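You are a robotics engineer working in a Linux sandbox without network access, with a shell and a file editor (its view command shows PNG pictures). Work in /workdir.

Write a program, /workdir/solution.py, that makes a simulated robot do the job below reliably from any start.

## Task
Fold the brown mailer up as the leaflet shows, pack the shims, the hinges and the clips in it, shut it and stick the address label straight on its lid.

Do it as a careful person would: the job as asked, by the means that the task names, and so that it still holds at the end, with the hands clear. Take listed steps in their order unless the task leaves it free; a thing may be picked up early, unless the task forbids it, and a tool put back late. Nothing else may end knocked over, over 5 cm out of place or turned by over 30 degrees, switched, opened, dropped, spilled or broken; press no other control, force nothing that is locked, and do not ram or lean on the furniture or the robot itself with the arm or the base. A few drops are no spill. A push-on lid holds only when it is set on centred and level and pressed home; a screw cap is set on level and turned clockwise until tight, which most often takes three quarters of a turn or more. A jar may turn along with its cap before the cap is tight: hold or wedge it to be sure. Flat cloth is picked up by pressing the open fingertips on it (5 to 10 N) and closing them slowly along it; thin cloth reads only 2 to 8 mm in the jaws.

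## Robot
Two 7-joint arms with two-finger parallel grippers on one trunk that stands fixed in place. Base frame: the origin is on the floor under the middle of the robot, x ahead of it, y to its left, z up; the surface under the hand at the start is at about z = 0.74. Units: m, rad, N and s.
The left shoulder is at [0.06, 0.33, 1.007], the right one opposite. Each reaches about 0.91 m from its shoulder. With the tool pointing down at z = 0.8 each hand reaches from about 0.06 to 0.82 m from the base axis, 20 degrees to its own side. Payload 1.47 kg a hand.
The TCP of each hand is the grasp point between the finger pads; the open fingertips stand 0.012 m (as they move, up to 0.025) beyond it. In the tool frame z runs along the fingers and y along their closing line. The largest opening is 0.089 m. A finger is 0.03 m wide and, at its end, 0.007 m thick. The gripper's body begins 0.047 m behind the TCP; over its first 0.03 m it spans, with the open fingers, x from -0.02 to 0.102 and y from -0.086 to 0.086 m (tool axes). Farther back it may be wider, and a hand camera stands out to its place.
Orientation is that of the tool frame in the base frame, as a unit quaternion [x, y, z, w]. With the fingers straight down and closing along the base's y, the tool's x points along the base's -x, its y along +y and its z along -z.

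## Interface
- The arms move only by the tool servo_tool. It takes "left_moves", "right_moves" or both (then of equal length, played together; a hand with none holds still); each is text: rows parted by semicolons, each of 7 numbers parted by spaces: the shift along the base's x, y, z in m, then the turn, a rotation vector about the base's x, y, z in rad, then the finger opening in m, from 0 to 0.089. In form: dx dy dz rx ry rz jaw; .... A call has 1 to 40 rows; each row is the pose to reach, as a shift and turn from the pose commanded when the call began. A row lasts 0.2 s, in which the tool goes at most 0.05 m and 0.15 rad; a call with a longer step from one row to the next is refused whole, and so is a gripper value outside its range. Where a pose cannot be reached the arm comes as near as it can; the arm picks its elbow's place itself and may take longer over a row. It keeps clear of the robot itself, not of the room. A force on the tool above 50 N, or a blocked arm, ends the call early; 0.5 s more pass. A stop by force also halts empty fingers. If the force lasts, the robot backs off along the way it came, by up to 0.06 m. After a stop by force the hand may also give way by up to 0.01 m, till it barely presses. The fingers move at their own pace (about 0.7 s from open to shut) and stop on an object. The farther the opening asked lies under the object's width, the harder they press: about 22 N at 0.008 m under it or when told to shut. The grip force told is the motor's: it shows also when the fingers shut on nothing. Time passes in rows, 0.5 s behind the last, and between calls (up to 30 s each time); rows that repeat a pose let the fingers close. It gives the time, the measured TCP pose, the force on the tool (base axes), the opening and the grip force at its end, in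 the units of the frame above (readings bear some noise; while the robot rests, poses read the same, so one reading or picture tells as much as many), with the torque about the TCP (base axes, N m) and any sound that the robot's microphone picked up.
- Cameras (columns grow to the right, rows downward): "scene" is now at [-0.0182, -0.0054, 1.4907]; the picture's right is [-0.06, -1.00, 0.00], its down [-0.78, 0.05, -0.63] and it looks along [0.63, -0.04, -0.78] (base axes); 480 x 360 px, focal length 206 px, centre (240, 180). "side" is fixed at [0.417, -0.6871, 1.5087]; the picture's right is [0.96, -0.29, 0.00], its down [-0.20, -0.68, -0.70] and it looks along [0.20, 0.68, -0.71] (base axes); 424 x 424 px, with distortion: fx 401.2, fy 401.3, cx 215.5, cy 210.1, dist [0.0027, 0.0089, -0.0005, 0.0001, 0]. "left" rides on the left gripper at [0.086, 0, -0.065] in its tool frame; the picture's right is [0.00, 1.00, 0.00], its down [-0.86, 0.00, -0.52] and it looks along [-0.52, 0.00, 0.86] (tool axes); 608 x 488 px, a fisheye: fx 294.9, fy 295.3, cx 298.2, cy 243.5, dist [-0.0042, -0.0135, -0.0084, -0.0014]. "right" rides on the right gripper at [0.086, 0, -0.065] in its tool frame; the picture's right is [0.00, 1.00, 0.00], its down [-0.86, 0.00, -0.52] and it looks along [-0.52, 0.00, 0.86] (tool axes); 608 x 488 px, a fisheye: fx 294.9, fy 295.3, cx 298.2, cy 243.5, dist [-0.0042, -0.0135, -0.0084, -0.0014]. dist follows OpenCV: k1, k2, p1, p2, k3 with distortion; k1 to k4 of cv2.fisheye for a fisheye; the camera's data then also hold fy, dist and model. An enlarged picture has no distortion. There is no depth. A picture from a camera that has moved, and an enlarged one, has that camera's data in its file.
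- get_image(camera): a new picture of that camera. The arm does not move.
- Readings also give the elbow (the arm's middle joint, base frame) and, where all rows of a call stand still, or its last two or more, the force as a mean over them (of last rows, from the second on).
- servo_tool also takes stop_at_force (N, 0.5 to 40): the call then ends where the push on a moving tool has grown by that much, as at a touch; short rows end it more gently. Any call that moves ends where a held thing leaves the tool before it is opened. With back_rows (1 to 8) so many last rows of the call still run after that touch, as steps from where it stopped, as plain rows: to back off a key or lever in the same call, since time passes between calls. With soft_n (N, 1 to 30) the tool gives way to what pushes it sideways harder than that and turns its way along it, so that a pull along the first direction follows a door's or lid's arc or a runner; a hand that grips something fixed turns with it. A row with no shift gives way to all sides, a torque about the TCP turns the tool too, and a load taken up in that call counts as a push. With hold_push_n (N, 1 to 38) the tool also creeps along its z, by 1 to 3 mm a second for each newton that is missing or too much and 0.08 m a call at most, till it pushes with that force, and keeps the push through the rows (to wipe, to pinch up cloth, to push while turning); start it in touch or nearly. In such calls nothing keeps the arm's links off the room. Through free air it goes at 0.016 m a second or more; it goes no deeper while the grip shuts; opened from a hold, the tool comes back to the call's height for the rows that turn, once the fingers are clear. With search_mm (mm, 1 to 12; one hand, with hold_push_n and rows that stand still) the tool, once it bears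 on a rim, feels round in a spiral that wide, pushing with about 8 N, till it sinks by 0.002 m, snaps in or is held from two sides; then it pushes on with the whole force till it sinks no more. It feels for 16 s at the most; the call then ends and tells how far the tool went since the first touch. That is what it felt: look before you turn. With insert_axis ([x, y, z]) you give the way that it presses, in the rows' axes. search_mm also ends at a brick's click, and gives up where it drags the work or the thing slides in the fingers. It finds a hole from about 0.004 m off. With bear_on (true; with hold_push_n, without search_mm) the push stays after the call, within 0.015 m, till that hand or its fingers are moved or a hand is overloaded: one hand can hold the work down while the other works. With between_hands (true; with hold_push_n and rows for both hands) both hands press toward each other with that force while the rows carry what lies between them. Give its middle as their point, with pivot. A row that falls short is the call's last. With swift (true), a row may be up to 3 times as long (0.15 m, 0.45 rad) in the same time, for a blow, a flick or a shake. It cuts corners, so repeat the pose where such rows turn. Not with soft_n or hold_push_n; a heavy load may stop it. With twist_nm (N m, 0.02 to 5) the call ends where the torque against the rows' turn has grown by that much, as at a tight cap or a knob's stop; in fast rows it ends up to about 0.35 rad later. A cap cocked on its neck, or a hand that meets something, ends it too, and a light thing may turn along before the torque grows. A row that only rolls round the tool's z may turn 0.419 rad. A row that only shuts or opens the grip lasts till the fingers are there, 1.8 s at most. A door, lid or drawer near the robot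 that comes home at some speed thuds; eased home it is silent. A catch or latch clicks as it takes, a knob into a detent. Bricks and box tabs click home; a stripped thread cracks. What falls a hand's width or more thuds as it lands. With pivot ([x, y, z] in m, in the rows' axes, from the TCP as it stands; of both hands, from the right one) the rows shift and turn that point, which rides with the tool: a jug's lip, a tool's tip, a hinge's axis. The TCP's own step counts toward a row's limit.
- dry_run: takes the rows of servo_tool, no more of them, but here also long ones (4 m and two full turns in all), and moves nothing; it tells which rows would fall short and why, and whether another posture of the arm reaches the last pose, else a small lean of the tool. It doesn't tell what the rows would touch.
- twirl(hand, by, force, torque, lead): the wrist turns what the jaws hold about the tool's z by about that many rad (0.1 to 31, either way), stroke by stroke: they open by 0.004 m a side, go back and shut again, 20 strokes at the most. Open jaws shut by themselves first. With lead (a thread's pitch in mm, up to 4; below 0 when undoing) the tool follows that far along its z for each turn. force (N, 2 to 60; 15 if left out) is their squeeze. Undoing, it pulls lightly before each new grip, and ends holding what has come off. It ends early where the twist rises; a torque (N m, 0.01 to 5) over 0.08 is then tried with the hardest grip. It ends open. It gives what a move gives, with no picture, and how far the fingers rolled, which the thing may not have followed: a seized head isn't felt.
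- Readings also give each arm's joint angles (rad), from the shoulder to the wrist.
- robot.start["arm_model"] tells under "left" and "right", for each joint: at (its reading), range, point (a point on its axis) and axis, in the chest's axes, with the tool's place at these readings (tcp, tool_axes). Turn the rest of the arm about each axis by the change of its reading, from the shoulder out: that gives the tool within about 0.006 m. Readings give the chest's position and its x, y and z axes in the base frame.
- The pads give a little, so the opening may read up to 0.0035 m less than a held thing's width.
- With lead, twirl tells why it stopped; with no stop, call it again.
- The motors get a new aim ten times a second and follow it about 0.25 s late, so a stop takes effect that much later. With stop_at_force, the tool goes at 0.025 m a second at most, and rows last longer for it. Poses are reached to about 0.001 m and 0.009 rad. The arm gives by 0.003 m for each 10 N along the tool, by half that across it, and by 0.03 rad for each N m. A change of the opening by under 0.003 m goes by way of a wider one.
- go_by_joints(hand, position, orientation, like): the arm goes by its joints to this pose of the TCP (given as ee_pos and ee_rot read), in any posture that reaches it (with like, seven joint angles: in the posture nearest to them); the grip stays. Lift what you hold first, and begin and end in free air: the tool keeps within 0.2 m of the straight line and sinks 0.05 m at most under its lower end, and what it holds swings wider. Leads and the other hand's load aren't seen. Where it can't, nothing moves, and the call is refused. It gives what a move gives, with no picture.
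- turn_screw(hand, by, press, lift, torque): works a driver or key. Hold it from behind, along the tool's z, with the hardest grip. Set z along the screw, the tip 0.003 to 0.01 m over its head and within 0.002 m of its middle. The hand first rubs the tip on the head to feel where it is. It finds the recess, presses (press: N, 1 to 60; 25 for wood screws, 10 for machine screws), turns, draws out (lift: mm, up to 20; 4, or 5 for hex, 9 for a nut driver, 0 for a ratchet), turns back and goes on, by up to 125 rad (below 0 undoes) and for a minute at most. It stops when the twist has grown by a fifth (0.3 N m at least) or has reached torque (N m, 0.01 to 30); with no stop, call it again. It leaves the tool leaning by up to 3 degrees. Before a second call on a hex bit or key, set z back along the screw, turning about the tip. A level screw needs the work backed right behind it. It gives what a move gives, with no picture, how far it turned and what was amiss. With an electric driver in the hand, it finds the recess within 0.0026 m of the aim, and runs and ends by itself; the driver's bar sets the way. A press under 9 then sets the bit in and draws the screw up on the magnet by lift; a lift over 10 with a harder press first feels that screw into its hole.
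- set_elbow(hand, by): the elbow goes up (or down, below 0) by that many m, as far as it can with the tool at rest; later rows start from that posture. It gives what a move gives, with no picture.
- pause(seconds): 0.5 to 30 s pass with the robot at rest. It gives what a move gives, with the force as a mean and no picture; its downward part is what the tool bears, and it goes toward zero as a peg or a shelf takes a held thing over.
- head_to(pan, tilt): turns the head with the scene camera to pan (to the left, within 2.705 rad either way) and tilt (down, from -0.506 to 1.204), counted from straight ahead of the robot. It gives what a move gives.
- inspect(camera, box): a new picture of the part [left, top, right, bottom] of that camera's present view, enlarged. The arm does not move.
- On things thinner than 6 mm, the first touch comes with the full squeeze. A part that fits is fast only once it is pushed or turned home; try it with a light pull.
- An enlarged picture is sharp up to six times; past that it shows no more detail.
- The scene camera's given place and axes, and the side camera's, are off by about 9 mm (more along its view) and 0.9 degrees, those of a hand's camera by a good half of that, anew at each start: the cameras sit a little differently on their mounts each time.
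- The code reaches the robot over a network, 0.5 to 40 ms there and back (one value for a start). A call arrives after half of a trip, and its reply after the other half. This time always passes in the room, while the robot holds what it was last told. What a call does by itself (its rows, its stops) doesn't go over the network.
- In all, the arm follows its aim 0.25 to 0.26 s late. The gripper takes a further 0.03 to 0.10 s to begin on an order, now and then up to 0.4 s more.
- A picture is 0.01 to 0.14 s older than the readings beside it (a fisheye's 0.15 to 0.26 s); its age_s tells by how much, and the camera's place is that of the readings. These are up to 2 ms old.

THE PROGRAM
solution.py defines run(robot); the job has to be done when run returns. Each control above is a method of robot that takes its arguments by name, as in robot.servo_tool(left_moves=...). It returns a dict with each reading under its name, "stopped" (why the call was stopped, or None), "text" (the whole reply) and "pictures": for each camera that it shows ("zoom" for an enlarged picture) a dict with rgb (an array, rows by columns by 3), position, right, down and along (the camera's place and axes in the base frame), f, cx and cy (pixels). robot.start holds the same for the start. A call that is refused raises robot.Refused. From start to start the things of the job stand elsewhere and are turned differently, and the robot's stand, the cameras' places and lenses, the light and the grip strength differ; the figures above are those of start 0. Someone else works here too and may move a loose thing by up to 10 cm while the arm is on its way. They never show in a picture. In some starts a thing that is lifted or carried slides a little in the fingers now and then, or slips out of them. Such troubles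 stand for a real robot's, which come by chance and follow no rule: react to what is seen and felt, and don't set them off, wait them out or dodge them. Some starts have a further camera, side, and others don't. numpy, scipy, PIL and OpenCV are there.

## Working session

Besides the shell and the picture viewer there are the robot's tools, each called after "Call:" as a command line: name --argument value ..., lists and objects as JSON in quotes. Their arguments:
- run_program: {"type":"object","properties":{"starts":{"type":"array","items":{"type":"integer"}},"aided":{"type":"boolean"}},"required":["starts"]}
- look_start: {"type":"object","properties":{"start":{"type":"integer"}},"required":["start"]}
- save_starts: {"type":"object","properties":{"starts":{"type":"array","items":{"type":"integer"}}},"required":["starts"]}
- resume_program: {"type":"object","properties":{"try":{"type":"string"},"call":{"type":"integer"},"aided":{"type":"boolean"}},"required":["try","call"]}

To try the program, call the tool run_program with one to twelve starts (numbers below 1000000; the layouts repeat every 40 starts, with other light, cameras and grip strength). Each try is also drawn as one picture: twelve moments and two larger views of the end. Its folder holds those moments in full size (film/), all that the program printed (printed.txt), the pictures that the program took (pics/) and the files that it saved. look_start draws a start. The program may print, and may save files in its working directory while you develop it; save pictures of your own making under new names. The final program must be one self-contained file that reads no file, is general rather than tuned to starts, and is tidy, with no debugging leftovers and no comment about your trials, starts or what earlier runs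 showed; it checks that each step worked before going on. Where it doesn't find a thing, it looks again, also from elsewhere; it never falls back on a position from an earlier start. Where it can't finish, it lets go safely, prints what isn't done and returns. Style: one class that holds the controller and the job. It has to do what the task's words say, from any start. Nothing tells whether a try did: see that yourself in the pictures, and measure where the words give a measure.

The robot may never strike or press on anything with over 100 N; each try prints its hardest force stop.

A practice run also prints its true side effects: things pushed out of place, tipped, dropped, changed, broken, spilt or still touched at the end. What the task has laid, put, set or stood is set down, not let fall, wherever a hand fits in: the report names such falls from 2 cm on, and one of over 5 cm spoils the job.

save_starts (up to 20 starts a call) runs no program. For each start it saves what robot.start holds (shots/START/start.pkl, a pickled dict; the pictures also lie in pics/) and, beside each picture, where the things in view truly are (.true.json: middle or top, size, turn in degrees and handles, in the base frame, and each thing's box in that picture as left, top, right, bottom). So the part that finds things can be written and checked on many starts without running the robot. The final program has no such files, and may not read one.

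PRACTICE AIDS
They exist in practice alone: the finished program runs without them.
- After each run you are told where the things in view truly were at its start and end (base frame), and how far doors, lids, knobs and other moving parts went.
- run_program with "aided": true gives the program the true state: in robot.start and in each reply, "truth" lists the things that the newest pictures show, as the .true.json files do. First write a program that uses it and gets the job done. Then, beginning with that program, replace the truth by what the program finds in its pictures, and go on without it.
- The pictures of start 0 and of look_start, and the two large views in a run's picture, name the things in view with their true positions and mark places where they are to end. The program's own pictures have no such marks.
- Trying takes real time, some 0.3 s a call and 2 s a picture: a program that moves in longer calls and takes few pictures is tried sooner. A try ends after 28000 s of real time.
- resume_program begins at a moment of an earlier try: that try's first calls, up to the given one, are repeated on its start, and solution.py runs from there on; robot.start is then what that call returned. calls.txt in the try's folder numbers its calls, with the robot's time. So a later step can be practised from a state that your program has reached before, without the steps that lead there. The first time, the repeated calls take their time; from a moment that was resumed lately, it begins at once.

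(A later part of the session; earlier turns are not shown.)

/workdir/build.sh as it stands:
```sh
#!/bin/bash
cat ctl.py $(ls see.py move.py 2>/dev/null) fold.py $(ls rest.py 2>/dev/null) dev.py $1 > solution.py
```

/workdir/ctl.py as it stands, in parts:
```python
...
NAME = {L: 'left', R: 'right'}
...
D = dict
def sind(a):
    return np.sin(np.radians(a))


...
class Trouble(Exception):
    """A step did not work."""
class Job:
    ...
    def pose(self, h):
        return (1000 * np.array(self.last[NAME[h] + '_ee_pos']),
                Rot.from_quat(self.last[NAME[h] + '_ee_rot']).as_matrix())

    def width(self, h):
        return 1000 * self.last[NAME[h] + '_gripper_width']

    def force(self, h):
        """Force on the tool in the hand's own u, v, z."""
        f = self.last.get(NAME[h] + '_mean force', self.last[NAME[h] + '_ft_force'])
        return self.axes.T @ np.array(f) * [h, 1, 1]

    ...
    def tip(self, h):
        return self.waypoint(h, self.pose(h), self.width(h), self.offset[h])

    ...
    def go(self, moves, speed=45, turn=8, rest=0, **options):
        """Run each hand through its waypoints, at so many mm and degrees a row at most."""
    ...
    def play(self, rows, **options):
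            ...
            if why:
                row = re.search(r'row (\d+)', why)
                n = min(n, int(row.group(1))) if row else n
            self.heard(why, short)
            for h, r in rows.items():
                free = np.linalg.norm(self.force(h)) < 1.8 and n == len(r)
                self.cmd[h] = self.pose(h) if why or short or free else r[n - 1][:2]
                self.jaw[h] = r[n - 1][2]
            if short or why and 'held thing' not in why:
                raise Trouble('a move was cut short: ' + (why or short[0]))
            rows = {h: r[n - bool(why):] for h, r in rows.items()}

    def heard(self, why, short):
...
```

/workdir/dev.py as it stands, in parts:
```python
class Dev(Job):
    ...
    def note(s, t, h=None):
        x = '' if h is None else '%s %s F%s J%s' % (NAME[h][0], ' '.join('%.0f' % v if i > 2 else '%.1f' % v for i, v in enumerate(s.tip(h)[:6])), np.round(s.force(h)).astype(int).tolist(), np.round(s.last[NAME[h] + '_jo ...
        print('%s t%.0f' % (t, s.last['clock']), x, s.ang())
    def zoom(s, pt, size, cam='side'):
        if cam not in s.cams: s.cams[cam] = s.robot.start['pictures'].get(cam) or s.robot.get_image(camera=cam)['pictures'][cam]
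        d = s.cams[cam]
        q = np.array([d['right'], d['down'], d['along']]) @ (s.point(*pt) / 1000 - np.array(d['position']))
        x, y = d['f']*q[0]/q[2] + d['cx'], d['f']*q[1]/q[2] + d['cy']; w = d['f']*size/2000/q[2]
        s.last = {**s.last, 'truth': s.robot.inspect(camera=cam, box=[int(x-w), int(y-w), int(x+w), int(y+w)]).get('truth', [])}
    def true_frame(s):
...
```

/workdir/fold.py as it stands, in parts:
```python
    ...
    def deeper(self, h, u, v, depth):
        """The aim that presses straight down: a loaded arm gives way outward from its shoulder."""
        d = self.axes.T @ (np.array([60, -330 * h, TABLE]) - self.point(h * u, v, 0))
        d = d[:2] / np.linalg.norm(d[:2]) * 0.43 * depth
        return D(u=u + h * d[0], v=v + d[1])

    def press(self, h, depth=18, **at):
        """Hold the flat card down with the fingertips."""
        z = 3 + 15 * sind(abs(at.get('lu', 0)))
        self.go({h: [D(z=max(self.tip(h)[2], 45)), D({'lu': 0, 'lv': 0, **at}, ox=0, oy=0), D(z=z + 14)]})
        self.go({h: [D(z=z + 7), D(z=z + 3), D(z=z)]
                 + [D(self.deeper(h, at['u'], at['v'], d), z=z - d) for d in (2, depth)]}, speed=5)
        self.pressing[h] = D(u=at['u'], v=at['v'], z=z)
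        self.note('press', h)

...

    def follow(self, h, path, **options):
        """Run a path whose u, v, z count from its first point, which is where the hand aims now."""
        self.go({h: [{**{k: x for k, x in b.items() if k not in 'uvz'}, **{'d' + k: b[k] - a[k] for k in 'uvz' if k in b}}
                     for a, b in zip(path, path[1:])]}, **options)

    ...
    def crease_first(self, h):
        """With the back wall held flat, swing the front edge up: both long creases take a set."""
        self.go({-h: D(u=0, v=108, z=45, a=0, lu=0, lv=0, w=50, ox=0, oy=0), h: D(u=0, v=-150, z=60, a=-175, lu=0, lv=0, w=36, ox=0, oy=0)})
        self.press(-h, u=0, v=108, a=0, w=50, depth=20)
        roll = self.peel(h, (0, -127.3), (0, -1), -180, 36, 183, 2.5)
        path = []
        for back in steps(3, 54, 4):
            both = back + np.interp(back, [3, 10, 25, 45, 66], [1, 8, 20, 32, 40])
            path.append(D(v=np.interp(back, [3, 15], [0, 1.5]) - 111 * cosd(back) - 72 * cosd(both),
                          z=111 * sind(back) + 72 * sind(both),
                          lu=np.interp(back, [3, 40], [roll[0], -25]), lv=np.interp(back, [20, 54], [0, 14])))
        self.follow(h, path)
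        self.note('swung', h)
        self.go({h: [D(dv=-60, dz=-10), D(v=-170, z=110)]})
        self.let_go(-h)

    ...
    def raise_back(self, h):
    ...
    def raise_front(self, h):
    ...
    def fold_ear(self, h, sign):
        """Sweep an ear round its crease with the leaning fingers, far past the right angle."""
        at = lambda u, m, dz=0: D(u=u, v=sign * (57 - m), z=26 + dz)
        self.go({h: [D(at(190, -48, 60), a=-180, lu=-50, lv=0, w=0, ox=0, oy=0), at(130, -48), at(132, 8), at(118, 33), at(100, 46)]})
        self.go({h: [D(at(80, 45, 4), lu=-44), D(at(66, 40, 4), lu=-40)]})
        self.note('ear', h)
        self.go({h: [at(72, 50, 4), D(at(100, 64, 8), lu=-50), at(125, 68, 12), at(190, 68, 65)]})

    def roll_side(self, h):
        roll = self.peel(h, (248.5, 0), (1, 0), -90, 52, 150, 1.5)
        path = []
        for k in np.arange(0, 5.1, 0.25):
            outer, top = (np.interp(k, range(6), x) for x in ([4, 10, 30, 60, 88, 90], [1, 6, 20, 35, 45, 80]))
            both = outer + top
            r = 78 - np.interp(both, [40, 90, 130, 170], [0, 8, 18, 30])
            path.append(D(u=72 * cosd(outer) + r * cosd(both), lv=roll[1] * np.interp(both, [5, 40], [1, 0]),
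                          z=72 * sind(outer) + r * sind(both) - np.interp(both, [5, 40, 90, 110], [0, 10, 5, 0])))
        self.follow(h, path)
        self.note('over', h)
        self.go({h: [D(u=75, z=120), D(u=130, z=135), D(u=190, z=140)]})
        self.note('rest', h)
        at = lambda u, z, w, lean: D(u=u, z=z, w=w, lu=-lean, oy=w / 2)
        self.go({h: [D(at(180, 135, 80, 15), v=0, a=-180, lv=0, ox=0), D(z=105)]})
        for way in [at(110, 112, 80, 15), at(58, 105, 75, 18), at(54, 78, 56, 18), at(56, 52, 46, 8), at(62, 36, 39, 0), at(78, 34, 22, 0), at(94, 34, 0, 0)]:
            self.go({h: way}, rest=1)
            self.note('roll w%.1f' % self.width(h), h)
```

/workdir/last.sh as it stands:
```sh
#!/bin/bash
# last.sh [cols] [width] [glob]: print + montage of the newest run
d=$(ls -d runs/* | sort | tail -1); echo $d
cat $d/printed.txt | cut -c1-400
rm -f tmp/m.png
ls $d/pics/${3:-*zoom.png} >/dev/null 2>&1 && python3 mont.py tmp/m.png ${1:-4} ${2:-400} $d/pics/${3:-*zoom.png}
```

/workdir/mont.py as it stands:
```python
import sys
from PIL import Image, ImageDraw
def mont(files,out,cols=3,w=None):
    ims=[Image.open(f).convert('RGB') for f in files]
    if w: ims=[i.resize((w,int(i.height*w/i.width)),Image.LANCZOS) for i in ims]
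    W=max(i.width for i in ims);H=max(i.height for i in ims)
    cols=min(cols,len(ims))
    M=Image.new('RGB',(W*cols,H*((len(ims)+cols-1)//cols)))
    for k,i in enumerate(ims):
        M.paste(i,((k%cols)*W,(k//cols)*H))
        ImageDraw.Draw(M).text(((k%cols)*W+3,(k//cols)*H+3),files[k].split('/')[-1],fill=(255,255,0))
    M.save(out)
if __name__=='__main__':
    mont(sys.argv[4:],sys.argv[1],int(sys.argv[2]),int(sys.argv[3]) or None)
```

```bash
cd /workdir && python3 - <<'EOF'
s=open('ctl.py').read()
s=s.replace("""            if short or why and 'held thing' not in why:
                raise Trouble('a move was cut short: ' + (why or short[0]))
            rows = {h: r[n - bool(why):] for h, r in rows.items()}
""","""            holder = [h for h in self.pressing if h not in rows and NAME[h] + ' hand' in why]
            if holder:
                self.press_again(holder[0])
            elif short or why and 'held thing' not in why:
                raise Trouble('a move was cut short: ' + (why or short[0]))
            rows = {h: r[n - bool(why):] for h, r in rows.items()}
""")
open('ctl.py','w').write(s)
s=open('fold.py').read()
a=s.index("    def press(self"); b=s.index("    def follow(")
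s=s[:a]+'''    def press(self, h, depth=15, **at):
        """Hold the flat card down with the open fingertips."""
        z = 3 + 15 * sind(abs(at.get('lu', 0)))
        self.go({h: [D(z=max(self.tip(h)[2], 45)), D({'lu': 0, 'lv': 0, 'w': 89, **at}, ox=0, oy=0), D(z=z + 14)]})
        self.pressing[h] = [D(self.deeper(h, at['u'], at['v'], d), z=z - d) for d in (0, 2, depth)]
        self.go({h: [D(z=z + 7), D(z=z + 3)] + self.pressing[h]}, speed=5)
        self.note('press', h)

    def press_again(self, h):
        self.cmd[h] = self.pose(h)
        self.go({h: self.pressing[h]}, speed=5)
        self.note('press again', h)

    def let_go(self, h, z=60):
        self.go({h: [self.pressing.pop(h)[0], D(dz=4), D(dz=10), D(z=z)]}, speed=20)

'''+s[b:]
s=s.replace("a=0, lu=0, lv=0, w=50, ox=0, oy=0), h:","a=0, lu=0, lv=0, w=89, ox=0, oy=0), h:").replace("self.press(-h, u=0, v=108, a=0, w=50, depth=20)","self.press(-h, u=0, v=108, a=0, depth=20)")
open('fold.py','w').write(s)
EOF
cat > e2.py <<'EOF'
def run(robot):
    s=Dev(robot); s.true_frame()
    s.press(R,u=203,v=0,a=90,lu=-10); print(s.width(R), s.last['right_gripper_force'])
    s.go({L:D(u=150,v=60,z=140,a=-120,lu=-30,lv=0,ox=0,oy=0)})
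    s.raise_back(L); s.zoom((0,0,50),500); s.note('back')
    s.fold_ear(L,1); s.raise_front(L); s.zoom((0,0,50),500); s.note('front'); s.fold_ear(L,-1); s.zoom((0,0,50),500); s.note('ears')
    s.let_go(R,100); s.zoom((0,0,50),500); s.true_frame()
    s.press(L,u=203,v=0,a=90,lu=-10)
    s.go({R:D(u=200,v=-40,z=110,a=-90,lu=-20)})
    s.fold_ear(R,-1); s.fold_ear(R,1); s.zoom((0,0,50),500); s.note('ears')
EOF
./build.sh e2.py
```

```text
(no output)
```

Call:
resume_program --try "035_start0" --call 37 --aided true

```text
start 0: the program ran to its end; ended at 149 s after 38 calls; force stops 0; side effects: parcel left inner is still touched; picture: runs/037_start0/film.png
truly, at the start (base frame, m): brown mailer middle [0.518, -0.03, 0.741], turned -86.0 degrees; shims middle [0.638, 0.327, 0.748], turned 102.0 degrees; brown mailer inside top [0.522, -0.029, 0.743], turned -86.0 degrees; hinges middle [0.754, 0.154, 0.748], turned -61.0 degrees; clips middle [0.505, 0.257, 0.748], turned -161.0 degrees; address label middle [0.646, -0.402, 0.815], turned -117.0 degrees; brown mailer left inner wall middle [0.501, 0.182, 0.741], turned to 0.0 degrees (shut 90.0, open 0.0); brown mailer left wall top middle [0.504, 0.144, 0.741], turned to 0.0 degrees (shut 90.0, open 0.0); brown mailer left outer wall middle [0.507, 0.104, 0.741], turned to -0.0 degrees (shut 90.0, open 0.0); brown mailer left front ear middle [0.419, 0.083, 0.741], turned to -0.0 degrees (shut 90.0, open 0.0); brown mailer right front ear middle [0.437, -0.156, 0.741], turned to -0.0 degrees (shut 90.0, open 0.0); brown mailer left back ear middle [0.598, 0.096, 0.741], turned to 0.0 degrees (shut 90.0, open 0.0); brown mailer right outer wall middle [0.528, -0.164, 0.741], turned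 to -0.0 degrees (shut 90.0, open 0.0); brown mailer right wall top middle [0.531, -0.203, 0.741], turned to 0.0 degrees (shut 90.0, open 0.0); brown mailer front wall middle [0.427, -0.037, 0.741], turned to 0.0 degrees (shut 90.0, open 0.0); brown mailer right inner wall middle [0.534, -0.242, 0.741], turned to 0.0 degrees (shut 90.0, open 0.0)
truly, at the end (base frame, m): brown mailer middle [0.499, 0.028, 0.742], turned -92.0 degrees; shims middle [0.619, 0.471, 0.748], turned 180.0 degrees; brown mailer inside top [0.503, 0.028, 0.743], turned -92.0 degrees; hinges middle [0.638, 0.371, 0.748], turned 0.0 degrees; clips middle [0.47, 0.47, 0.748], turned -178.0 degrees; address label middle [0.646, -0.402, 0.815], turned -117.0 degrees; brown mailer left inner wall middle [0.507, 0.241, 0.741], turned to 0.6 degrees (shut 90.0, open 0.0); brown mailer left wall top middle [0.505, 0.202, 0.741], turned to -0.5 degrees (shut 90.0, open 0.0); brown mailer left outer wall middle [0.504, 0.163, 0.742], turned to -0.0 degrees (shut 90.0, open 0.0); brown mailer right inner wall middle [0.491, -0.184, 0.743], turned to 0.4 degrees (shut 90.0, open 0.0); brown mailer left back ear middle [0.544, 0.134, 0.78], turned to 60.0 degrees (shut 90.0, open 0.0); brown mailer right wall top middle [0.492, -0.145, 0.742], turned to 0.1 degrees (shut 90.0, open 0.0); brown mailer left front ear middle [0.46, 0.133, 0.781], turned to 71.5 degrees (shut 90.0, open 0.0); brown mailer right front ear middle [0.449, -0.079, 0.78], turned to 54.9 degrees (shut 90.0, open 0.0); brown mailer right outer wall middle [0.494, -0.106, 0.742], turned to 0.5 degrees (shut 90.0, open 0.0); brown mailer right lid wing middle [0.574, -0.088, 0.865], turned to 0.4 degrees (shut 90.0, open 0.0)
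truly, parts that move: brown mailer left inner wall turns from 90 (shut) to 0 (open) degrees: 0 at the start, 0 to 1 on the way, 0.6 at the end; brown mailer left wall top turns from 90 (shut) to 0 (open) degrees: 0 at the start, -0.5 to 1.2 on the way, -0.5 at the end; brown mailer left outer wall turns from 90 (shut) to 0 (open) degrees: -0 at the start, -0.6 to 5.1 on the way, -0 at the end; brown mailer left front ear turns from 90 (shut) to 0 (open) degrees: -0 at the start, -9.5 to 141.9 on the way, 71.5 at the end; brown mailer right front ear turns from 90 (shut) to 0 (open) degrees: -0 at the start, -21.4 to 141.3 on the way, 54.9 at the end; brown mailer left back ear turns from 90 (shut) to 0 (open) degrees: 0 at the start, -27.4 to 149.4 on the way, 60 at the end; brown mailer right outer wall turns from 90 (shut) to 0 (open) degrees: -0 at the start, -0.5 to 4.9 on the way, 0.5 at the end; brown mailer right wall top turns from 90 (shut) to 0 (open) degrees: 0 at the start, -0.6 to 0.1 on the way, 0.1 at the end
press t69 r 204.1 0.4 4.9 90 -10 0 F[0, 0, 24] J[0.5, 0.5, 1.5] b(-0,-4 y0 t0) F=19 B=18
89.1 0.9
ramp t74 l 57.6 251.1 15.3 -90 -50 0 F[1, 1, 0] J[1.6, 1.4, -2.0] b(1,-3 y0 t0) B=16
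hard t80 l 38.3 7.2 36.7 -90 -1 2 F[1, 5, 33] J[0.6, 0.8, -1.4] b(1,-3 y0 t0) B=144 RBE=-13 LBE=-13 F=19
hard t81 l 38.2 5.5 34.1 -90 -1 2 F[0, 4, 36] J[0.6, 0.8, -1.4] b(1,-3 y0 t0) B=147 RBE=-20 LBE=-20 F=19
hard t82 l 38.1 4.8 31.9 -90 -1 2 F[0, 3, 39] J[0.6, 0.8, -1.4] b(1,-3 y0 t0) B=150 RBE=-27 LBE=-27 F=19
back t88  b(-0,-4 y0 t0) RBE=-12 LBE=-12 B=80
ear t94 l 65.8 15.9 29.6 -180 -40 0 F[2, -1, -1] J[-0.8, 0.5, -2.5] b(1,-7 y0 t5) LBE=149 Rou=5 B=82 RBE=-12
hard t105 l -67.3 0.4 35.8 -180 -1 1 F[4, -16, 38] J[0.5, 0.8, -2.8] b(2,5 y-2 t0) RFE=-21 F=148 RBE=-12 B=77 LBE=75
front t109  b(2,3 y-2 t0) RBE=-12 RFE=-10 F=79 B=77 LFE=-10
ear t113 l 66.9 -16.1 30.1 -180 -40 -0 F[1, 0, 0] J[-0.7, 0.4, -2.5] b(2,3 y-2 t0) LFE=142 LBE=75 F=76 RBE=-12 RFE=-10
ears t115  b(2,3 y-2 t0) RBE=-12 RFE=-10 LBE=60
press t129 l 202.8 -0.8 4.7 90 -9 0 F[0, -1, 28] J[-0.1, 0.5, 1.8] b(0,-0 y0 t0) LBE=60 LFE=72 RBE=-12
ear t142 r 66.2 -17.3 29.5 -180 -40 0 F[1, 0, 1] J[-0.7, 0.2, -2.4] b(0,2 y0 t0) RFE=141 F=76 RBE=-12 LBE=60 LFE=72
ear t148 r 66.7 17.3 29.6 -180 -40 -0 F[2, -1, -1] J[-0.6, 0.3, -2.5] b(-1,-0 y0 t5) RBE=143 RFE=71 Lou=5 B=84 LBE=60 LFE=72
ears t149  b(0,-0 y0 t0) LBE=60 LFE=72 RFE=55
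```

```bash
cd /workdir && ./last.sh 3 450 >/dev/null; tail -3 runs/037_start0/calls.txt
```

```text
73 147.7 s servo_tool
74 149.4 s servo_tool
75 149.4 s inspect
```

View /workdir/tmp/m.png

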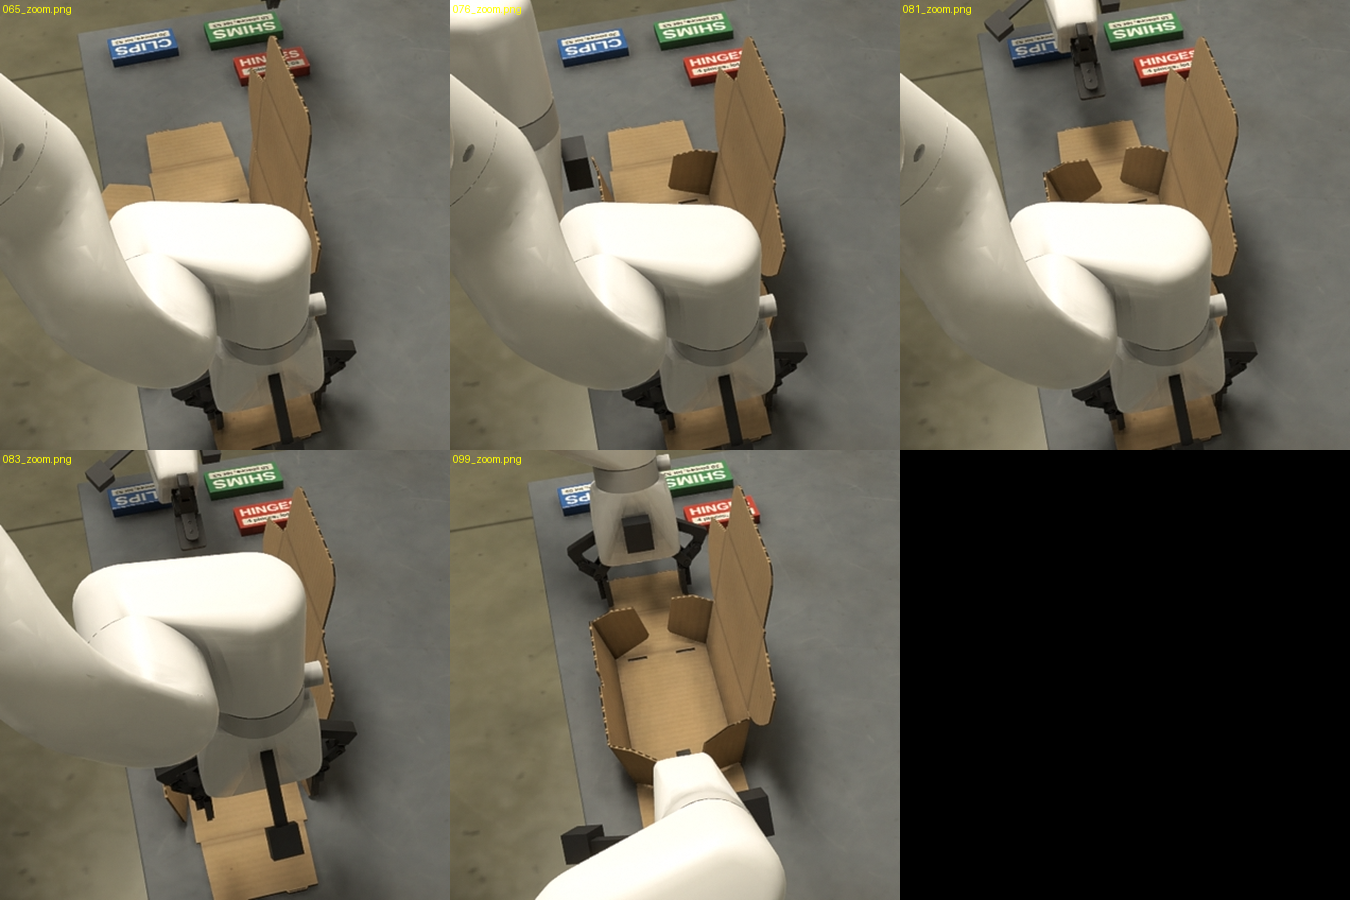

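```bash
cd /workdir && cat > e2.py <<'EOF'
def run(robot):
    s=Dev(robot); s.true_frame(); s.pressing[L]=[D(s.deeper(L,203,0,d),z=5.6-d) for d in (0,2,15)]
    n=s.note
    def note(t,h=None):
        if t!='touch': s.zoom((80,0,50),330)
        n(t,h)
    s.note=note
    s.roll_side(R)
EOF
./build.sh e2.py
```

```text
(no output)
```

Call:
resume_program --try "037_start0" --call 75 --aided true

```text
start 0: the program ran to its end; ended at 175 s after 25 calls; force stops 0; side effects: parcel right side is still touched; parcel right inner is still touched; parcel left inner is still touched; picture: runs/038_start0/film.png
truly, at the start (base frame, m): brown mailer middle [0.518, -0.03, 0.741], turned -86.0 degrees; shims middle [0.638, 0.327, 0.748], turned 102.0 degrees; brown mailer inside top [0.522, -0.029, 0.743], turned -86.0 degrees; hinges middle [0.754, 0.154, 0.748], turned -61.0 degrees; clips middle [0.505, 0.257, 0.748], turned -161.0 degrees; address label middle [0.646, -0.402, 0.815], turned -117.0 degrees; brown mailer left inner wall middle [0.501, 0.182, 0.741], turned to 0.0 degrees (shut 90.0, open 0.0); brown mailer left wall top middle [0.504, 0.144, 0.741], turned to 0.0 degrees (shut 90.0, open 0.0); brown mailer left outer wall middle [0.507, 0.104, 0.741], turned to -0.0 degrees (shut 90.0, open 0.0); brown mailer left front ear middle [0.419, 0.083, 0.741], turned to -0.0 degrees (shut 90.0, open 0.0); brown mailer right front ear middle [0.437, -0.156, 0.741], turned to -0.0 degrees (shut 90.0, open 0.0); brown mailer left back ear middle [0.598, 0.096, 0.741], turned to 0.0 degrees (shut 90.0, open 0.0); brown mailer right outer wall middle [0.528, -0.164, 0.741], turned to -0.0 degrees (shut 90.0, open 0.0); brown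 mailer right wall top middle [0.531, -0.203, 0.741], turned to 0.0 degrees (shut 90.0, open 0.0); brown mailer front wall middle [0.427, -0.037, 0.741], turned to 0.0 degrees (shut 90.0, open 0.0); brown mailer right inner wall middle [0.534, -0.242, 0.741], turned to 0.0 degrees (shut 90.0, open 0.0)
truly, at the end (base frame, m): brown mailer middle [0.499, 0.028, 0.743], turned -92.0 degrees; shims middle [0.619, 0.471, 0.748], turned 180.0 degrees; brown mailer inside top [0.503, 0.028, 0.744], turned -92.0 degrees; hinges middle [0.638, 0.371, 0.748], turned 0.0 degrees; clips middle [0.47, 0.47, 0.748], turned -178.0 degrees; address label middle [0.646, -0.402, 0.815], turned -117.0 degrees; brown mailer left inner wall middle [0.507, 0.241, 0.741], turned to 1.1 degrees (shut 90.0, open 0.0); brown mailer right inner wall middle [0.496, -0.052, 0.786], turned to 108.0 degrees (shut 90.0, open 0.0); brown mailer right wall top middle [0.495, -0.069, 0.816], turned to 48.8 degrees (shut 90.0, open 0.0); brown mailer right outer wall middle [0.495, -0.071, 0.778], turned to 89.3 degrees (shut 90.0, open 0.0); brown mailer left wall top middle [0.506, 0.202, 0.741], turned to 0.6 degrees (shut 90.0, open 0.0); brown mailer right back ear middle [0.54, -0.069, 0.783], turned to 89.2 degrees (shut 90.0, open 0.0); brown mailer right front ear middle [0.45, -0.066, 0.783], turned to 89.2 degrees (shut 90.0, open 0.0); brown mailer left outer wall middle [0.504, 0.163, 0.743], turned to -2.4 degrees (shut 90.0, open 0.0); brown mailer left back ear middle [0.551, 0.133, 0.784], turned to 60.0 degrees (shut 90.0, open 0.0); brown mailer back wall middle [0.568, 0.025, 0.776], turned to 68.8 degrees (shut 90.0, open 0.0)
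truly, parts that move: brown mailer left inner wall turns from 90 (shut) to 0 (open) degrees: 0 at the start, 0 to 1.1 on the way, 1.1 at the end; brown mailer left wall top turns from 90 (shut) to 0 (open) degrees: 0 at the start, -0.6 to 1.2 on the way, 0.6 at the end; brown mailer left outer wall turns from 90 (shut) to 0 (open) degrees: -0 at the start, -2.4 to 5.1 on the way, -2.4 at the end; brown mailer left front ear turns from 90 (shut) to 0 (open) degrees: -0 at the start, -9.5 to 141.9 on the way, 71.4 at the end; brown mailer right front ear turns from 90 (shut) to 0 (open) degrees: -0 at the start, -21.4 to 141.3 on the way, 89.2 at the end; brown mailer left back ear turns from 90 (shut) to 0 (open) degrees: 0 at the start, -27.4 to 149.4 on the way, 60 at the end; brown mailer right outer wall turns from 90 (shut) to 0 (open) degrees: -0 at the start, -0.5 to 89.3 on the way, 89.3 at the end; brown mailer right wall top turns from 90 (shut) to 0 (open) degrees: 0 at the start, -0.6 to 73.1 on the way, 48.8 at the end
touch t155 r 250.6 -28.1 0.4 -86 -0 0 F[2, 1, 2] J[-0.6, 0.6, -0.8] b(0,0 y0 t0) LBE=60 LFE=72 RFE=55
yaw t157 r 250.1 -28.3 11.2 -91 0 -9 F[5, -1, 0] J[-0.5, 0.8, -1.0] b(0,0 y0 t0) LBE=60 LFE=71 Rou=3 RFE=55
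over t162 r 50.4 -28.3 80.7 -91 0 -0 F[0, 0, 3] J[-0.6, 1.0, -0.5] b(0,0 y0 t0) Rin=25 Rto=64 Rou=88 RBE=92 RFE=90 LBE=60
rest t164 r 188.1 -29.3 138.3 -91 0 -0 F[0, -1, 0] J[-0.3, 0.9, -1.0] b(0,0 y0 t0) Rin=9 LBE=60 LFE=71 Rto=30 Rou=43 RFE=71
roll w80.0 t168 r 110.4 1.1 112.0 -180 -15 -0 F[0, 0, 0] J[-0.8, 0.8, -2.2] b(0,0 y0 t0) Rin=12 Rto=41 Rou=67 RBE=79 RFE=79 LBE=60
roll w74.8 t170 r 58.7 1.0 105.8 -180 -18 -0 F[0, 1, 0] J[-0.8, 0.8, -2.1] b(0,0 y0 t0) Rto=46 Rin=13 Rou=88 RBE=89 RFE=89 LBE=60
roll w55.9 t171 r 53.2 0.1 77.7 -180 -18 0 F[0, 0, 2] J[-0.8, 0.7, -2.1] b(0,0 y0 t0) Rto=73 Rin=21 Rou=85 RFE=87 RBE=87 LBE=60
roll w46.1 t172 r 55.7 0.4 53.0 -180 -8 0 F[0, -1, 2] J[-0.8, 0.8, -2.0] b(0,0 y0 t0) Rto=63 Rin=61 Rou=88 RFE=90 RBE=90 LBE=60 B=69
roll w39.6 t173 r 61.3 0.9 37.2 -180 -0 0 F[-1, 1, 4] J[-0.9, 1.0, -2.0] b(0,0 y0 t0) Rin=86 Rto=57 Rou=89 RBE=90 RFE=90 B=69 F=68
roll w28.3 t174 r 75.1 0.5 36.0 -180 -0 0 F[-1, 1, 3] J[-0.9, 1.0, -2.0] b(0,0 y0 t0) Rin=101 Rto=52 Rou=89 RBE=89 RFE=89 LBE=60 B=69
roll w25.7 t175 r 87.8 0.1 36.0 -180 -1 0 F[-8, 2, 2] J[-0.9, 0.9, -2.0] b(0,0 y0 t1) Rin=108 Rto=49 Rou=89 RBE=89 RFE=89 LBE=60 B=69
```

```bash
cd /workdir && ./last.sh 4 380 >/dev/null; tail -22 runs/038_start0/calls.txt | tr '\n' ';'
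```

```text
79 157.3 s servo_tool;80 157.3 s get_image;81 157.3 s inspect;82 161.9 s servo_tool;83 161.9 s inspect;84 163.7 s servo_tool;85 163.7 s inspect;86 166.8 s servo_tool;87 168.1 s servo_tool;88 168.1 s inspect;89 169.9 s servo_tool;90 169.9 s inspect;91 170.8 s servo_tool;92 170.9 s inspect;93 172.0 s servo_tool;94 172.0 s inspect;95 172.9 s servo_tool;96 172.9 s inspect;97 173.8 s servo_tool;98 173.8 s inspect;99 174.8 s servo_tool;100 174.8 s inspect;
```

View /workdir/tmp/m.png

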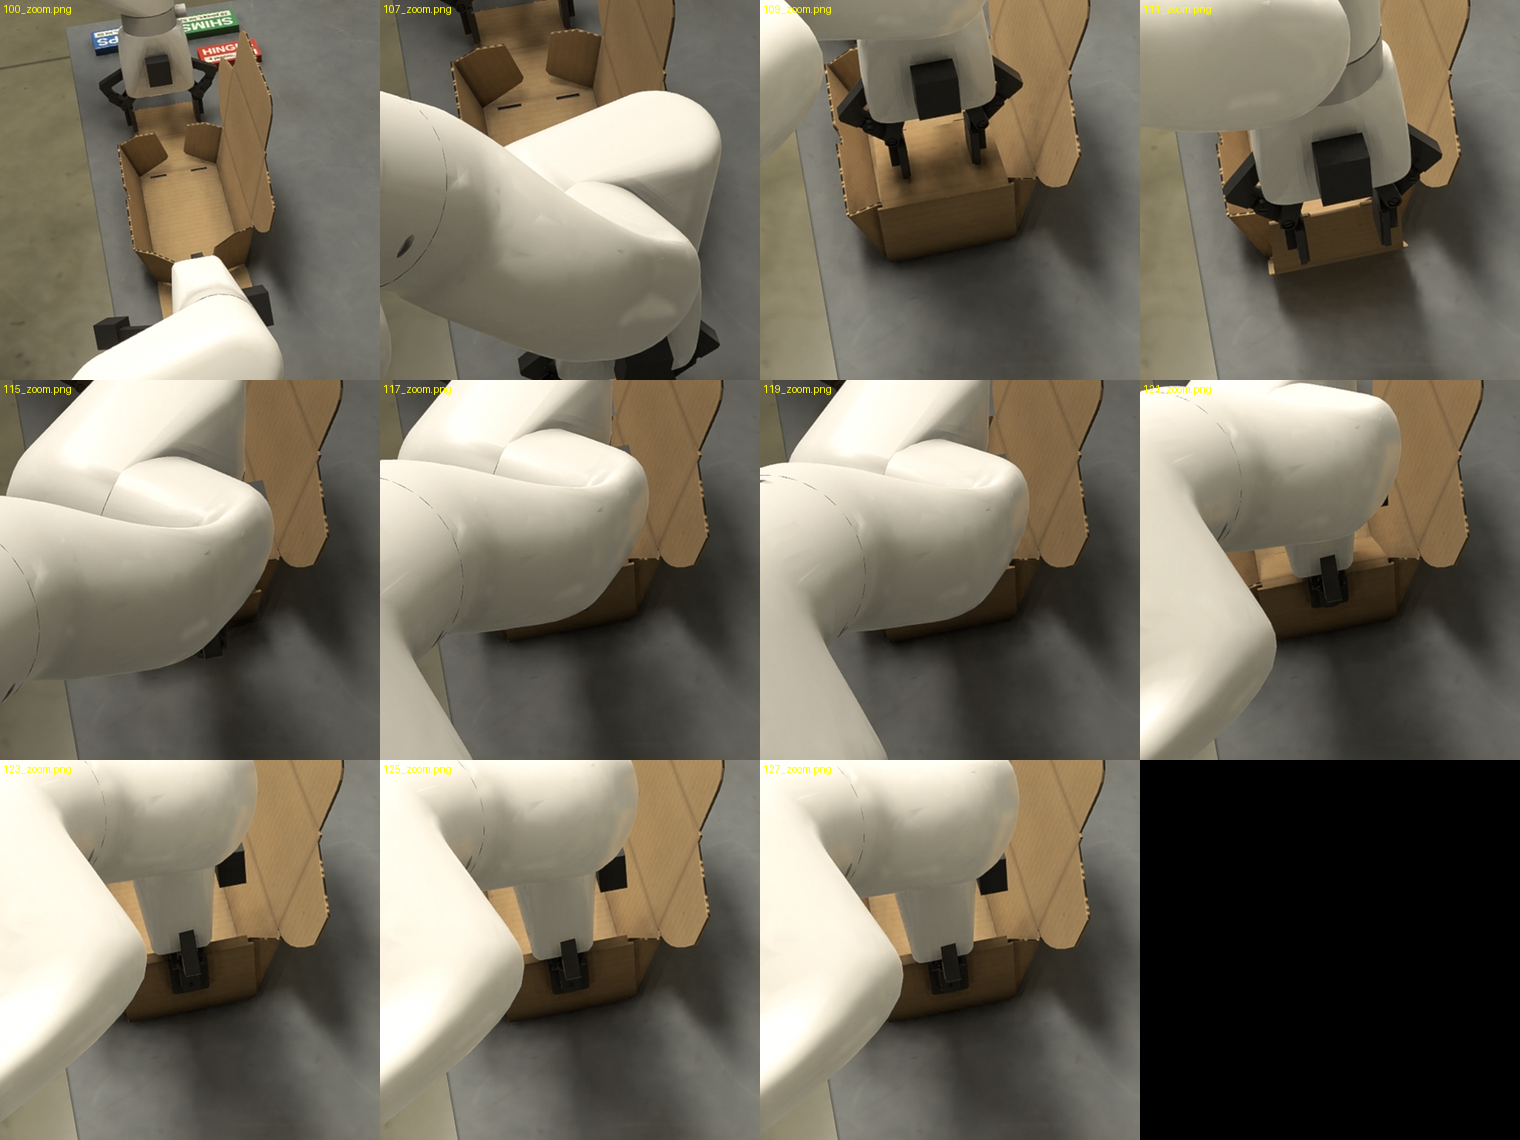

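```bash
cd /workdir
cat > e2.py <<'EOF'
def run(robot):
    s=Dev(robot); s.true_frame(); s.pressing[L]=[D(s.deeper(L,203,0,d),z=5.6-d) for d in (0,2,15)]
    n=s.note
    def note(t,h=None):
        s.zoom((0,0,50),400); n(t,h)
    s.let_go(L,60)
    s.go({R:D(u=260,z=170)})
    s.go({L:[D(u=270,z=90,lu=0),D(a=-90),D(u=200,z=95,lu=-85,ox=-15),D(u=90,z=84)]}); note('above',L)
    z=78
    for i in range(8):
        s.go({L:D(z=z)},speed=3); z-=2
        if s.force(L)[2]>3: break
    note('touch',L)
    for w in (80,72,64,56,48,40):
        s.go({L:D(w=w,dz=-1.2)},rest=1)
        for i in range(3):
            if s.force(L)[2]<6: s.go({L:D(dz=-1.5)},speed=3)
        note('w%d'%w,L)
EOF
./build.sh e2.py
```

```text
(no output)
```

Call:
resume_program --try "038_start0" --call 85 --aided true

```text
start 0: the program ran to its end; ended at 186 s after 24 calls; force stops 0; side effects: parcel left front ear is still touched; picture: runs/039_start0/film.png
truly, at the start (base frame, m): brown mailer middle [0.518, -0.03, 0.741], turned -86.0 degrees; shims middle [0.638, 0.327, 0.748], turned 102.0 degrees; brown mailer inside top [0.522, -0.029, 0.743], turned -86.0 degrees; hinges middle [0.754, 0.154, 0.748], turned -61.0 degrees; clips middle [0.505, 0.257, 0.748], turned -161.0 degrees; address label middle [0.646, -0.402, 0.815], turned -117.0 degrees; brown mailer left inner wall middle [0.501, 0.182, 0.741], turned to 0.0 degrees (shut 90.0, open 0.0); brown mailer left wall top middle [0.504, 0.144, 0.741], turned to 0.0 degrees (shut 90.0, open 0.0); brown mailer left outer wall middle [0.507, 0.104, 0.741], turned to -0.0 degrees (shut 90.0, open 0.0); brown mailer left front ear middle [0.419, 0.083, 0.741], turned to -0.0 degrees (shut 90.0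, open 0.0); brown mailer right front ear middle [0.437, -0.156, 0.741], turned to -0.0 degrees (shut 90.0, open 0.0); brown mailer left back ear middle [0.598, 0.096, 0.741], turned to 0.0 degrees (shut 90.0, open 0.0); brown mailer right outer wall middle [0.528, -0.164, 0.741], turned to -0.0 degrees (shut 90.0, open 0.0); brown mailer right wall top middle [0.531, -0.203, 0.741], turned to 0.0 degrees (shut 90.0, open 0.0); brown mailer front wall middle [0.427, -0.037, 0.741], turned to 0.0 degrees (shut 90.0, open 0.0); brown mailer right inner wall middle [0.534, -0.242, 0.741], turned to 0.0 degrees (shut 90.0, open 0.0)
truly, at the end (base frame, m): brown mailer middle [0.499, 0.029, 0.742], turned -92.0 degrees; shims middle [0.619, 0.471, 0.748], turned 180.0 degrees; brown mailer inside top [0.503, 0.029, 0.743], turned -92.0 degrees; hinges middle [0.638, 0.371, 0.748], turned 0.0 degrees; address label middle [0.646, -0.402, 0.815], turned -117.0 degrees; brown mailer left front ear middle [0.47, 0.131, 0.777], turned to 75.2 degrees (shut 90.0, open 0.0); brown mailer left back ear middle [0.548, 0.135, 0.781], turned to 60.0 degrees (shut 90.0, open 0.0); brown mailer left outer wall middle [0.503, 0.163, 0.742], turned to 0.3 degrees (shut 90.0, open 0.0); brown mailer left wall top middle [0.504, 0.203, 0.742], turned to -0.4 degrees (shut 90.0, open 0.0); brown mailer left lid wing middle [0.596, 0.14, 0.861], turned to 0.9 degrees (shut 90.0, open 0.0); brown mailer front wall middle [0.442, 0.031, 0.778], turned to 88.7 degrees (shut 90.0, open 0.0); brown mailer left inner wall middle [0.506, 0.241, 0.742], turned to 0.3 degrees (shut 90.0, open 0.0); brown mailer back wall middle [0.565, 0.027, 0.776], turned to 71.7 degrees (shut 90.0, open 0.0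); brown mailer right inner wall middle [0.493, -0.149, 0.816], turned to 8.4 degrees (shut 90.0, open 0.0); brown mailer lid middle [0.593, 0.026, 0.862], turned to 0.9 degrees (shut 90.0, open 0.0); brown mailer right wall top middle [0.493, -0.134, 0.781], turned to 29.2 degrees (shut 90.0, open 0.0)
truly, parts that move: brown mailer left inner wall turns from 90 (shut) to 0 (open) degrees: 0 at the start, 0 to 0.6 on the way, 0.3 at the end; brown mailer left wall top turns from 90 (shut) to 0 (open) degrees: 0 at the start, -0.6 to 0 on the way, -0.4 at the end; brown mailer left outer wall turns from 90 (shut) to 0 (open) degrees: -0 at the start, -0 to 0.3 on the way, 0.3 at the end; brown mailer left front ear turns from 90 (shut) to 0 (open) degrees: -0 at the start, -0 to 75.2 on the way, 75.2 at the end; brown mailer right front ear turns from 90 (shut) to 0 (open) degrees: -0 at the start, -0 to 90.3 on the way, 71.4 at the end; brown mailer left back ear turns from 90 (shut) to 0 (open) degrees: 0 at the start, 0 to 60 on the way, 60 at the end; brown mailer right outer wall turns from 90 (shut) to 0 (open) degrees: -0 at the start, -0 to 88.2 on the way, 43.1 at the end; brown mailer right wall top turns from 90 (shut) to 0 (open) degrees: 0 at the start, 0 to 64 on the way, 29.2 at the end
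above t177 l 90.0 -5.7 82.9 -90 -85 -0 F[0, 0, 0] J[0.4, 0.7, -2.2] b(-1,-0 y0 t0) LFE=71 LBE=60 F=69 B=72 Rin=9
touch t180 l 89.6 -6.1 71.9 -90 -85 -0 F[1, 0, 5] J[0.4, 0.7, -2.2] b(-1,-0 y0 t0) LFE=72 LBE=60 F=69 B=72 Rin=9
w80 t181 l 88.8 -6.2 72.0 -90 -85 -0 F[0, 1, 7] J[0.4, 0.7, -2.2] b(-1,-0 y0 t0) LFE=73 LBE=60 F=72 B=72 Rin=9
w72 t182 l 88.4 -5.8 71.3 -90 -85 -0 F[0, 1, 9] J[0.4, 0.7, -2.2] b(-1,-0 y0 t0) LFE=74 LBE=60 F=76 B=72 Rin=9
w64 t183 l 88.5 -5.5 71.0 -90 -85 0 F[0, 1, 9] J[0.4, 0.7, -2.2] b(-1,-0 y0 t0) LFE=74 LBE=60 F=79 B=72 Rin=8
w56 t184 l 88.2 -5.3 69.9 -90 -85 0 F[-1, 1, 9] J[0.4, 0.7, -2.2] b(-1,-0 y0 t0) LFE=75 LBE=60 F=83 B=72 Rin=8
w48 t185 l 88.1 -5.8 68.5 -90 -85 0 F[-1, 2, 9] J[0.4, 0.7, -2.2] b(-1,-0 y0 t0) LFE=75 LBE=60 F=86 B=72 Rin=8
w40 t186 l 87.9 -5.2 67.7 -90 -85 0 F[0, 0, 9] J[0.4, 0.7, -2.2] b(-1,-0 y0 t0) LFE=75 LBE=60 F=89 B=72 Rin=8
```

```bash
cd /workdir && python3 - <<'EOF'
s=open('fold.py').read()
s=s.replace('''    def roll_side(self, h):''','''    def finger_loads(self, h):
        """Upward force on the front and on the back finger of a level hand."""
        moment = (self.axes.T @ self.last[NAME[h] + '_moment'])[0] * 1000 / (self.width(h) + 10)
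        return self.force(h)[2] / 2 + np.array([-moment, moment])

    def square_walls(self, h):
        """Rest one finger on each ear and close the jaws: the ears draw both long walls upright."""
        self.go({h: [D(u=200, v=0, z=95, a=-90, lu=-85, lv=0, w=89, ox=-15, oy=0), D(u=90, z=84)]})
        self.go({h: D(z=75)}, speed=4)
        for w, drop in (89, 0), (78, 0.8), (66, 1.2), (54, 1.6), (42, 2), (32, 2):
            self.go({h: D(w=w, dz=-drop)}, rest=1)
            for _ in range(6):
                load = self.finger_loads(h)
                if load.min() > 2.5:
                    break
                down = np.clip((5 - load) / 2, -1, 2)
                self.go({h: D(dz=-down.mean(), da=np.degrees((down[0] - down[1]) / (w + 10)))}, speed=3, rest=1)
            else:
                raise Trouble('the ears were not felt')
            self.note('w%d %s' % (w, np.round(load, 1)), h)

    def roll_side(self, h):''')
open('fold.py','w').write(s)
EOF
cat > e2.py <<'EOF'
def run(robot):
    s=Dev(robot); s.true_frame()
    n=s.note
    def note(t,h=None):
        s.zoom((0,0,50),400); n(t,h)
    s.note=note
    f=s.finger_loads
    def fl(h):
        x=f(h); print('   ',np.round(x,1),np.round(s.tip(h)[2:4],1)); return x
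    s.finger_loads=fl
    s.square_walls(L)
    h=R
    at = lambda u, z, w, lean: D(u=u, z=z, w=w, lu=-lean, oy=w / 2)
    s.go({h: [D(at(200, 150, 80, 15), v=0, a=-180, lv=0, ox=0), at(180,105,80,15), at(110, 112, 80, 15), at(58, 105, 75, 18), at(54, 78, 56, 18)]}); s.note('a',h)
    for way in [at(56, 52, 46, 8), at(62, 36, 39, 0), at(78, 34, 22, 0), at(92, 34, 0, 0)]:
        s.go({h: way}, rest=1)
        s.note('roll w%.1f' % s.width(h), h)
EOF
./build.sh e2.py; head -100 runs/039_start0/calls.txt | tail -15 | tr '\n' ';'
```

```text
86 165.4 s servo_tool;87 167.1 s servo_tool;88 173.0 s servo_tool;89 176.7 s servo_tool;90 176.7 s get_image;91 176.7 s inspect;92 177.6 s servo_tool;93 178.3 s servo_tool;94 179.0 s servo_tool;95 179.7 s servo_tool;96 180.4 s servo_tool;97 180.5 s inspect;98 181.4 s servo_tool;99 181.4 s inspect;100 182.3 s servo_tool;
```

Call:
resume_program --try "039_start0" --call 89 --aided true

```text
start 0: the program crashed; ended at 186 s after 9 calls; force stops 0; side effects: parcel left front ear is still touched; picture: runs/040_start0/film.png
truly, at the start (base frame, m): brown mailer middle [0.518, -0.03, 0.741], turned -86.0 degrees; shims middle [0.638, 0.327, 0.748], turned 102.0 degrees; brown mailer inside top [0.522, -0.029, 0.743], turned -86.0 degrees; hinges middle [0.754, 0.154, 0.748], turned -61.0 degrees; clips middle [0.505, 0.257, 0.748], turned -161.0 degrees; address label middle [0.646, -0.402, 0.815], turned -117.0 degrees; brown mailer left inner wall middle [0.501, 0.182, 0.741], turned to 0.0 degrees (shut 90.0, open 0.0); brown mailer left wall top middle [0.504, 0.144, 0.741], turned to 0.0 degrees (shut 90.0, open 0.0); brown mailer left outer wall middle [0.507, 0.104, 0.741], turned to -0.0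 degrees (shut 90.0, open 0.0); brown mailer left front ear middle [0.419, 0.083, 0.741], turned to -0.0 degrees (shut 90.0, open 0.0); brown mailer right front ear middle [0.437, -0.156, 0.741], turned to -0.0 degrees (shut 90.0, open 0.0); brown mailer left back ear middle [0.598, 0.096, 0.741], turned to 0.0 degrees (shut 90.0, open 0.0); brown mailer right outer wall middle [0.528, -0.164, 0.741], turned to -0.0 degrees (shut 90.0, open 0.0); brown mailer right wall top middle [0.531, -0.203, 0.741], turned to 0.0 degrees (shut 90.0, open 0.0); brown mailer front wall middle [0.427, -0.037, 0.741], turned to 0.0 degrees (shut 90.0, open 0.0); brown mailer right inner wall middle [0.534, -0.242, 0.741], turned to 0.0 degrees (shut 90.0, open 0.0)
truly, at the end (base frame, m): brown mailer middle [0.499, 0.029, 0.742], turned -92.0 degrees; shims middle [0.619, 0.471, 0.748], turned 180.0 degrees; brown mailer inside top [0.503, 0.029, 0.743], turned -92.0 degrees; hinges middle [0.638, 0.371, 0.748], turned 0.0 degrees; clips middle [0.47, 0.47, 0.748], turned -178.0 degrees; address label middle [0.646, -0.402, 0.815], turned -117.0 degrees; brown mailer left front ear middle [0.458, 0.135, 0.781], turned to 67.2 degrees (shut 90.0, open 0.0); brown mailer left back ear middle [0.548, 0.135, 0.781], turned to 60.0 degrees (shut 90.0, open 0.0); brown mailer left outer wall middle [0.503, 0.163, 0.742], turned to 0.1 degrees (shut 90.0, open 0.0); brown mailer left lid wing middle [0.596, 0.139, 0.861], turned to 0.9 degrees (shut 90.0, open 0.0); brown mailer left wall top middle [0.504, 0.203, 0.742], turned to -0.4 degrees (shut 90.0, open 0.0); brown mailer front wall middle [0.433, 0.031, 0.776], turned to 72.8 degrees (shut 90.0, open 0.0); brown mailer back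 wall middle [0.565, 0.027, 0.776], turned to 71.7 degrees (shut 90.0, open 0.0); brown mailer lid middle [0.593, 0.026, 0.861], turned to 0.9 degrees (shut 90.0, open 0.0); brown mailer left inner wall middle [0.506, 0.241, 0.742], turned to 0.3 degrees (shut 90.0, open 0.0); brown mailer right inner wall middle [0.493, -0.129, 0.832], turned to 8.6 degrees (shut 90.0, open 0.0)
truly, parts that move: brown mailer left inner wall turns from 90 (shut) to 0 (open) degrees: 0 at the start, 0 to 0.6 on the way, 0.3 at the end; brown mailer left wall top turns from 90 (shut) to 0 (open) degrees: 0 at the start, -0.6 to 0 on the way, -0.4 at the end; brown mailer left outer wall turns from 90 (shut) to 0 (open) degrees: -0 at the start, -0 to 0.1 on the way, 0.1 at the end; brown mailer left front ear turns from 90 (shut) to 0 (open) degrees: -0 at the start, -0 to 71.6 on the way, 67.2 at the end; brown mailer right front ear turns from 90 (shut) to 0 (open) degrees: -0 at the start, -0 to 71.4 on the way, 71.4 at the end; brown mailer left back ear turns from 90 (shut) to 0 (open) degrees: 0 at the start, 0 to 60 on the way, 60 at the end; brown mailer right outer wall turns from 90 (shut) to 0 (open) degrees: -0 at the start, -0 to 43.4 on the way, 43.1 at the end; brown mailer right wall top turns from 90 (shut) to 0 (open) degrees: 0 at the start, 0 to 29.6 on the way, 29.6 at the end
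    [-0.  0.] [ 75.6 -89.9]
    [-0.6  0.5] [ 73.8 -90.1]
    [0.1 0.4] [ 71.9 -89.9]
    [4.8 0.2] [ 71.5 -89.9]
    [ 8.  -0.4] [ 71.7 -90.8]
    [11.2  0.1] [ 72.9 -92.3]
Traceback (most recent call last):
  File "solution.py", line 388, in run
    s.square_walls(L)
    ~~~~~~~~~~~~~~^^^
  File "solution.py", line 316, in square_walls
    raise Trouble('the ears were not felt')
<run_path>.Trouble: the ears were not felt
```

```bash
cd /workdir && sed -i 's/da=np.degrees((down\[0\] - down\[1\])/da=np.degrees((down[1] - down[0])/' fold.py && ./build.sh e2.py
```

```text
(no output)
```

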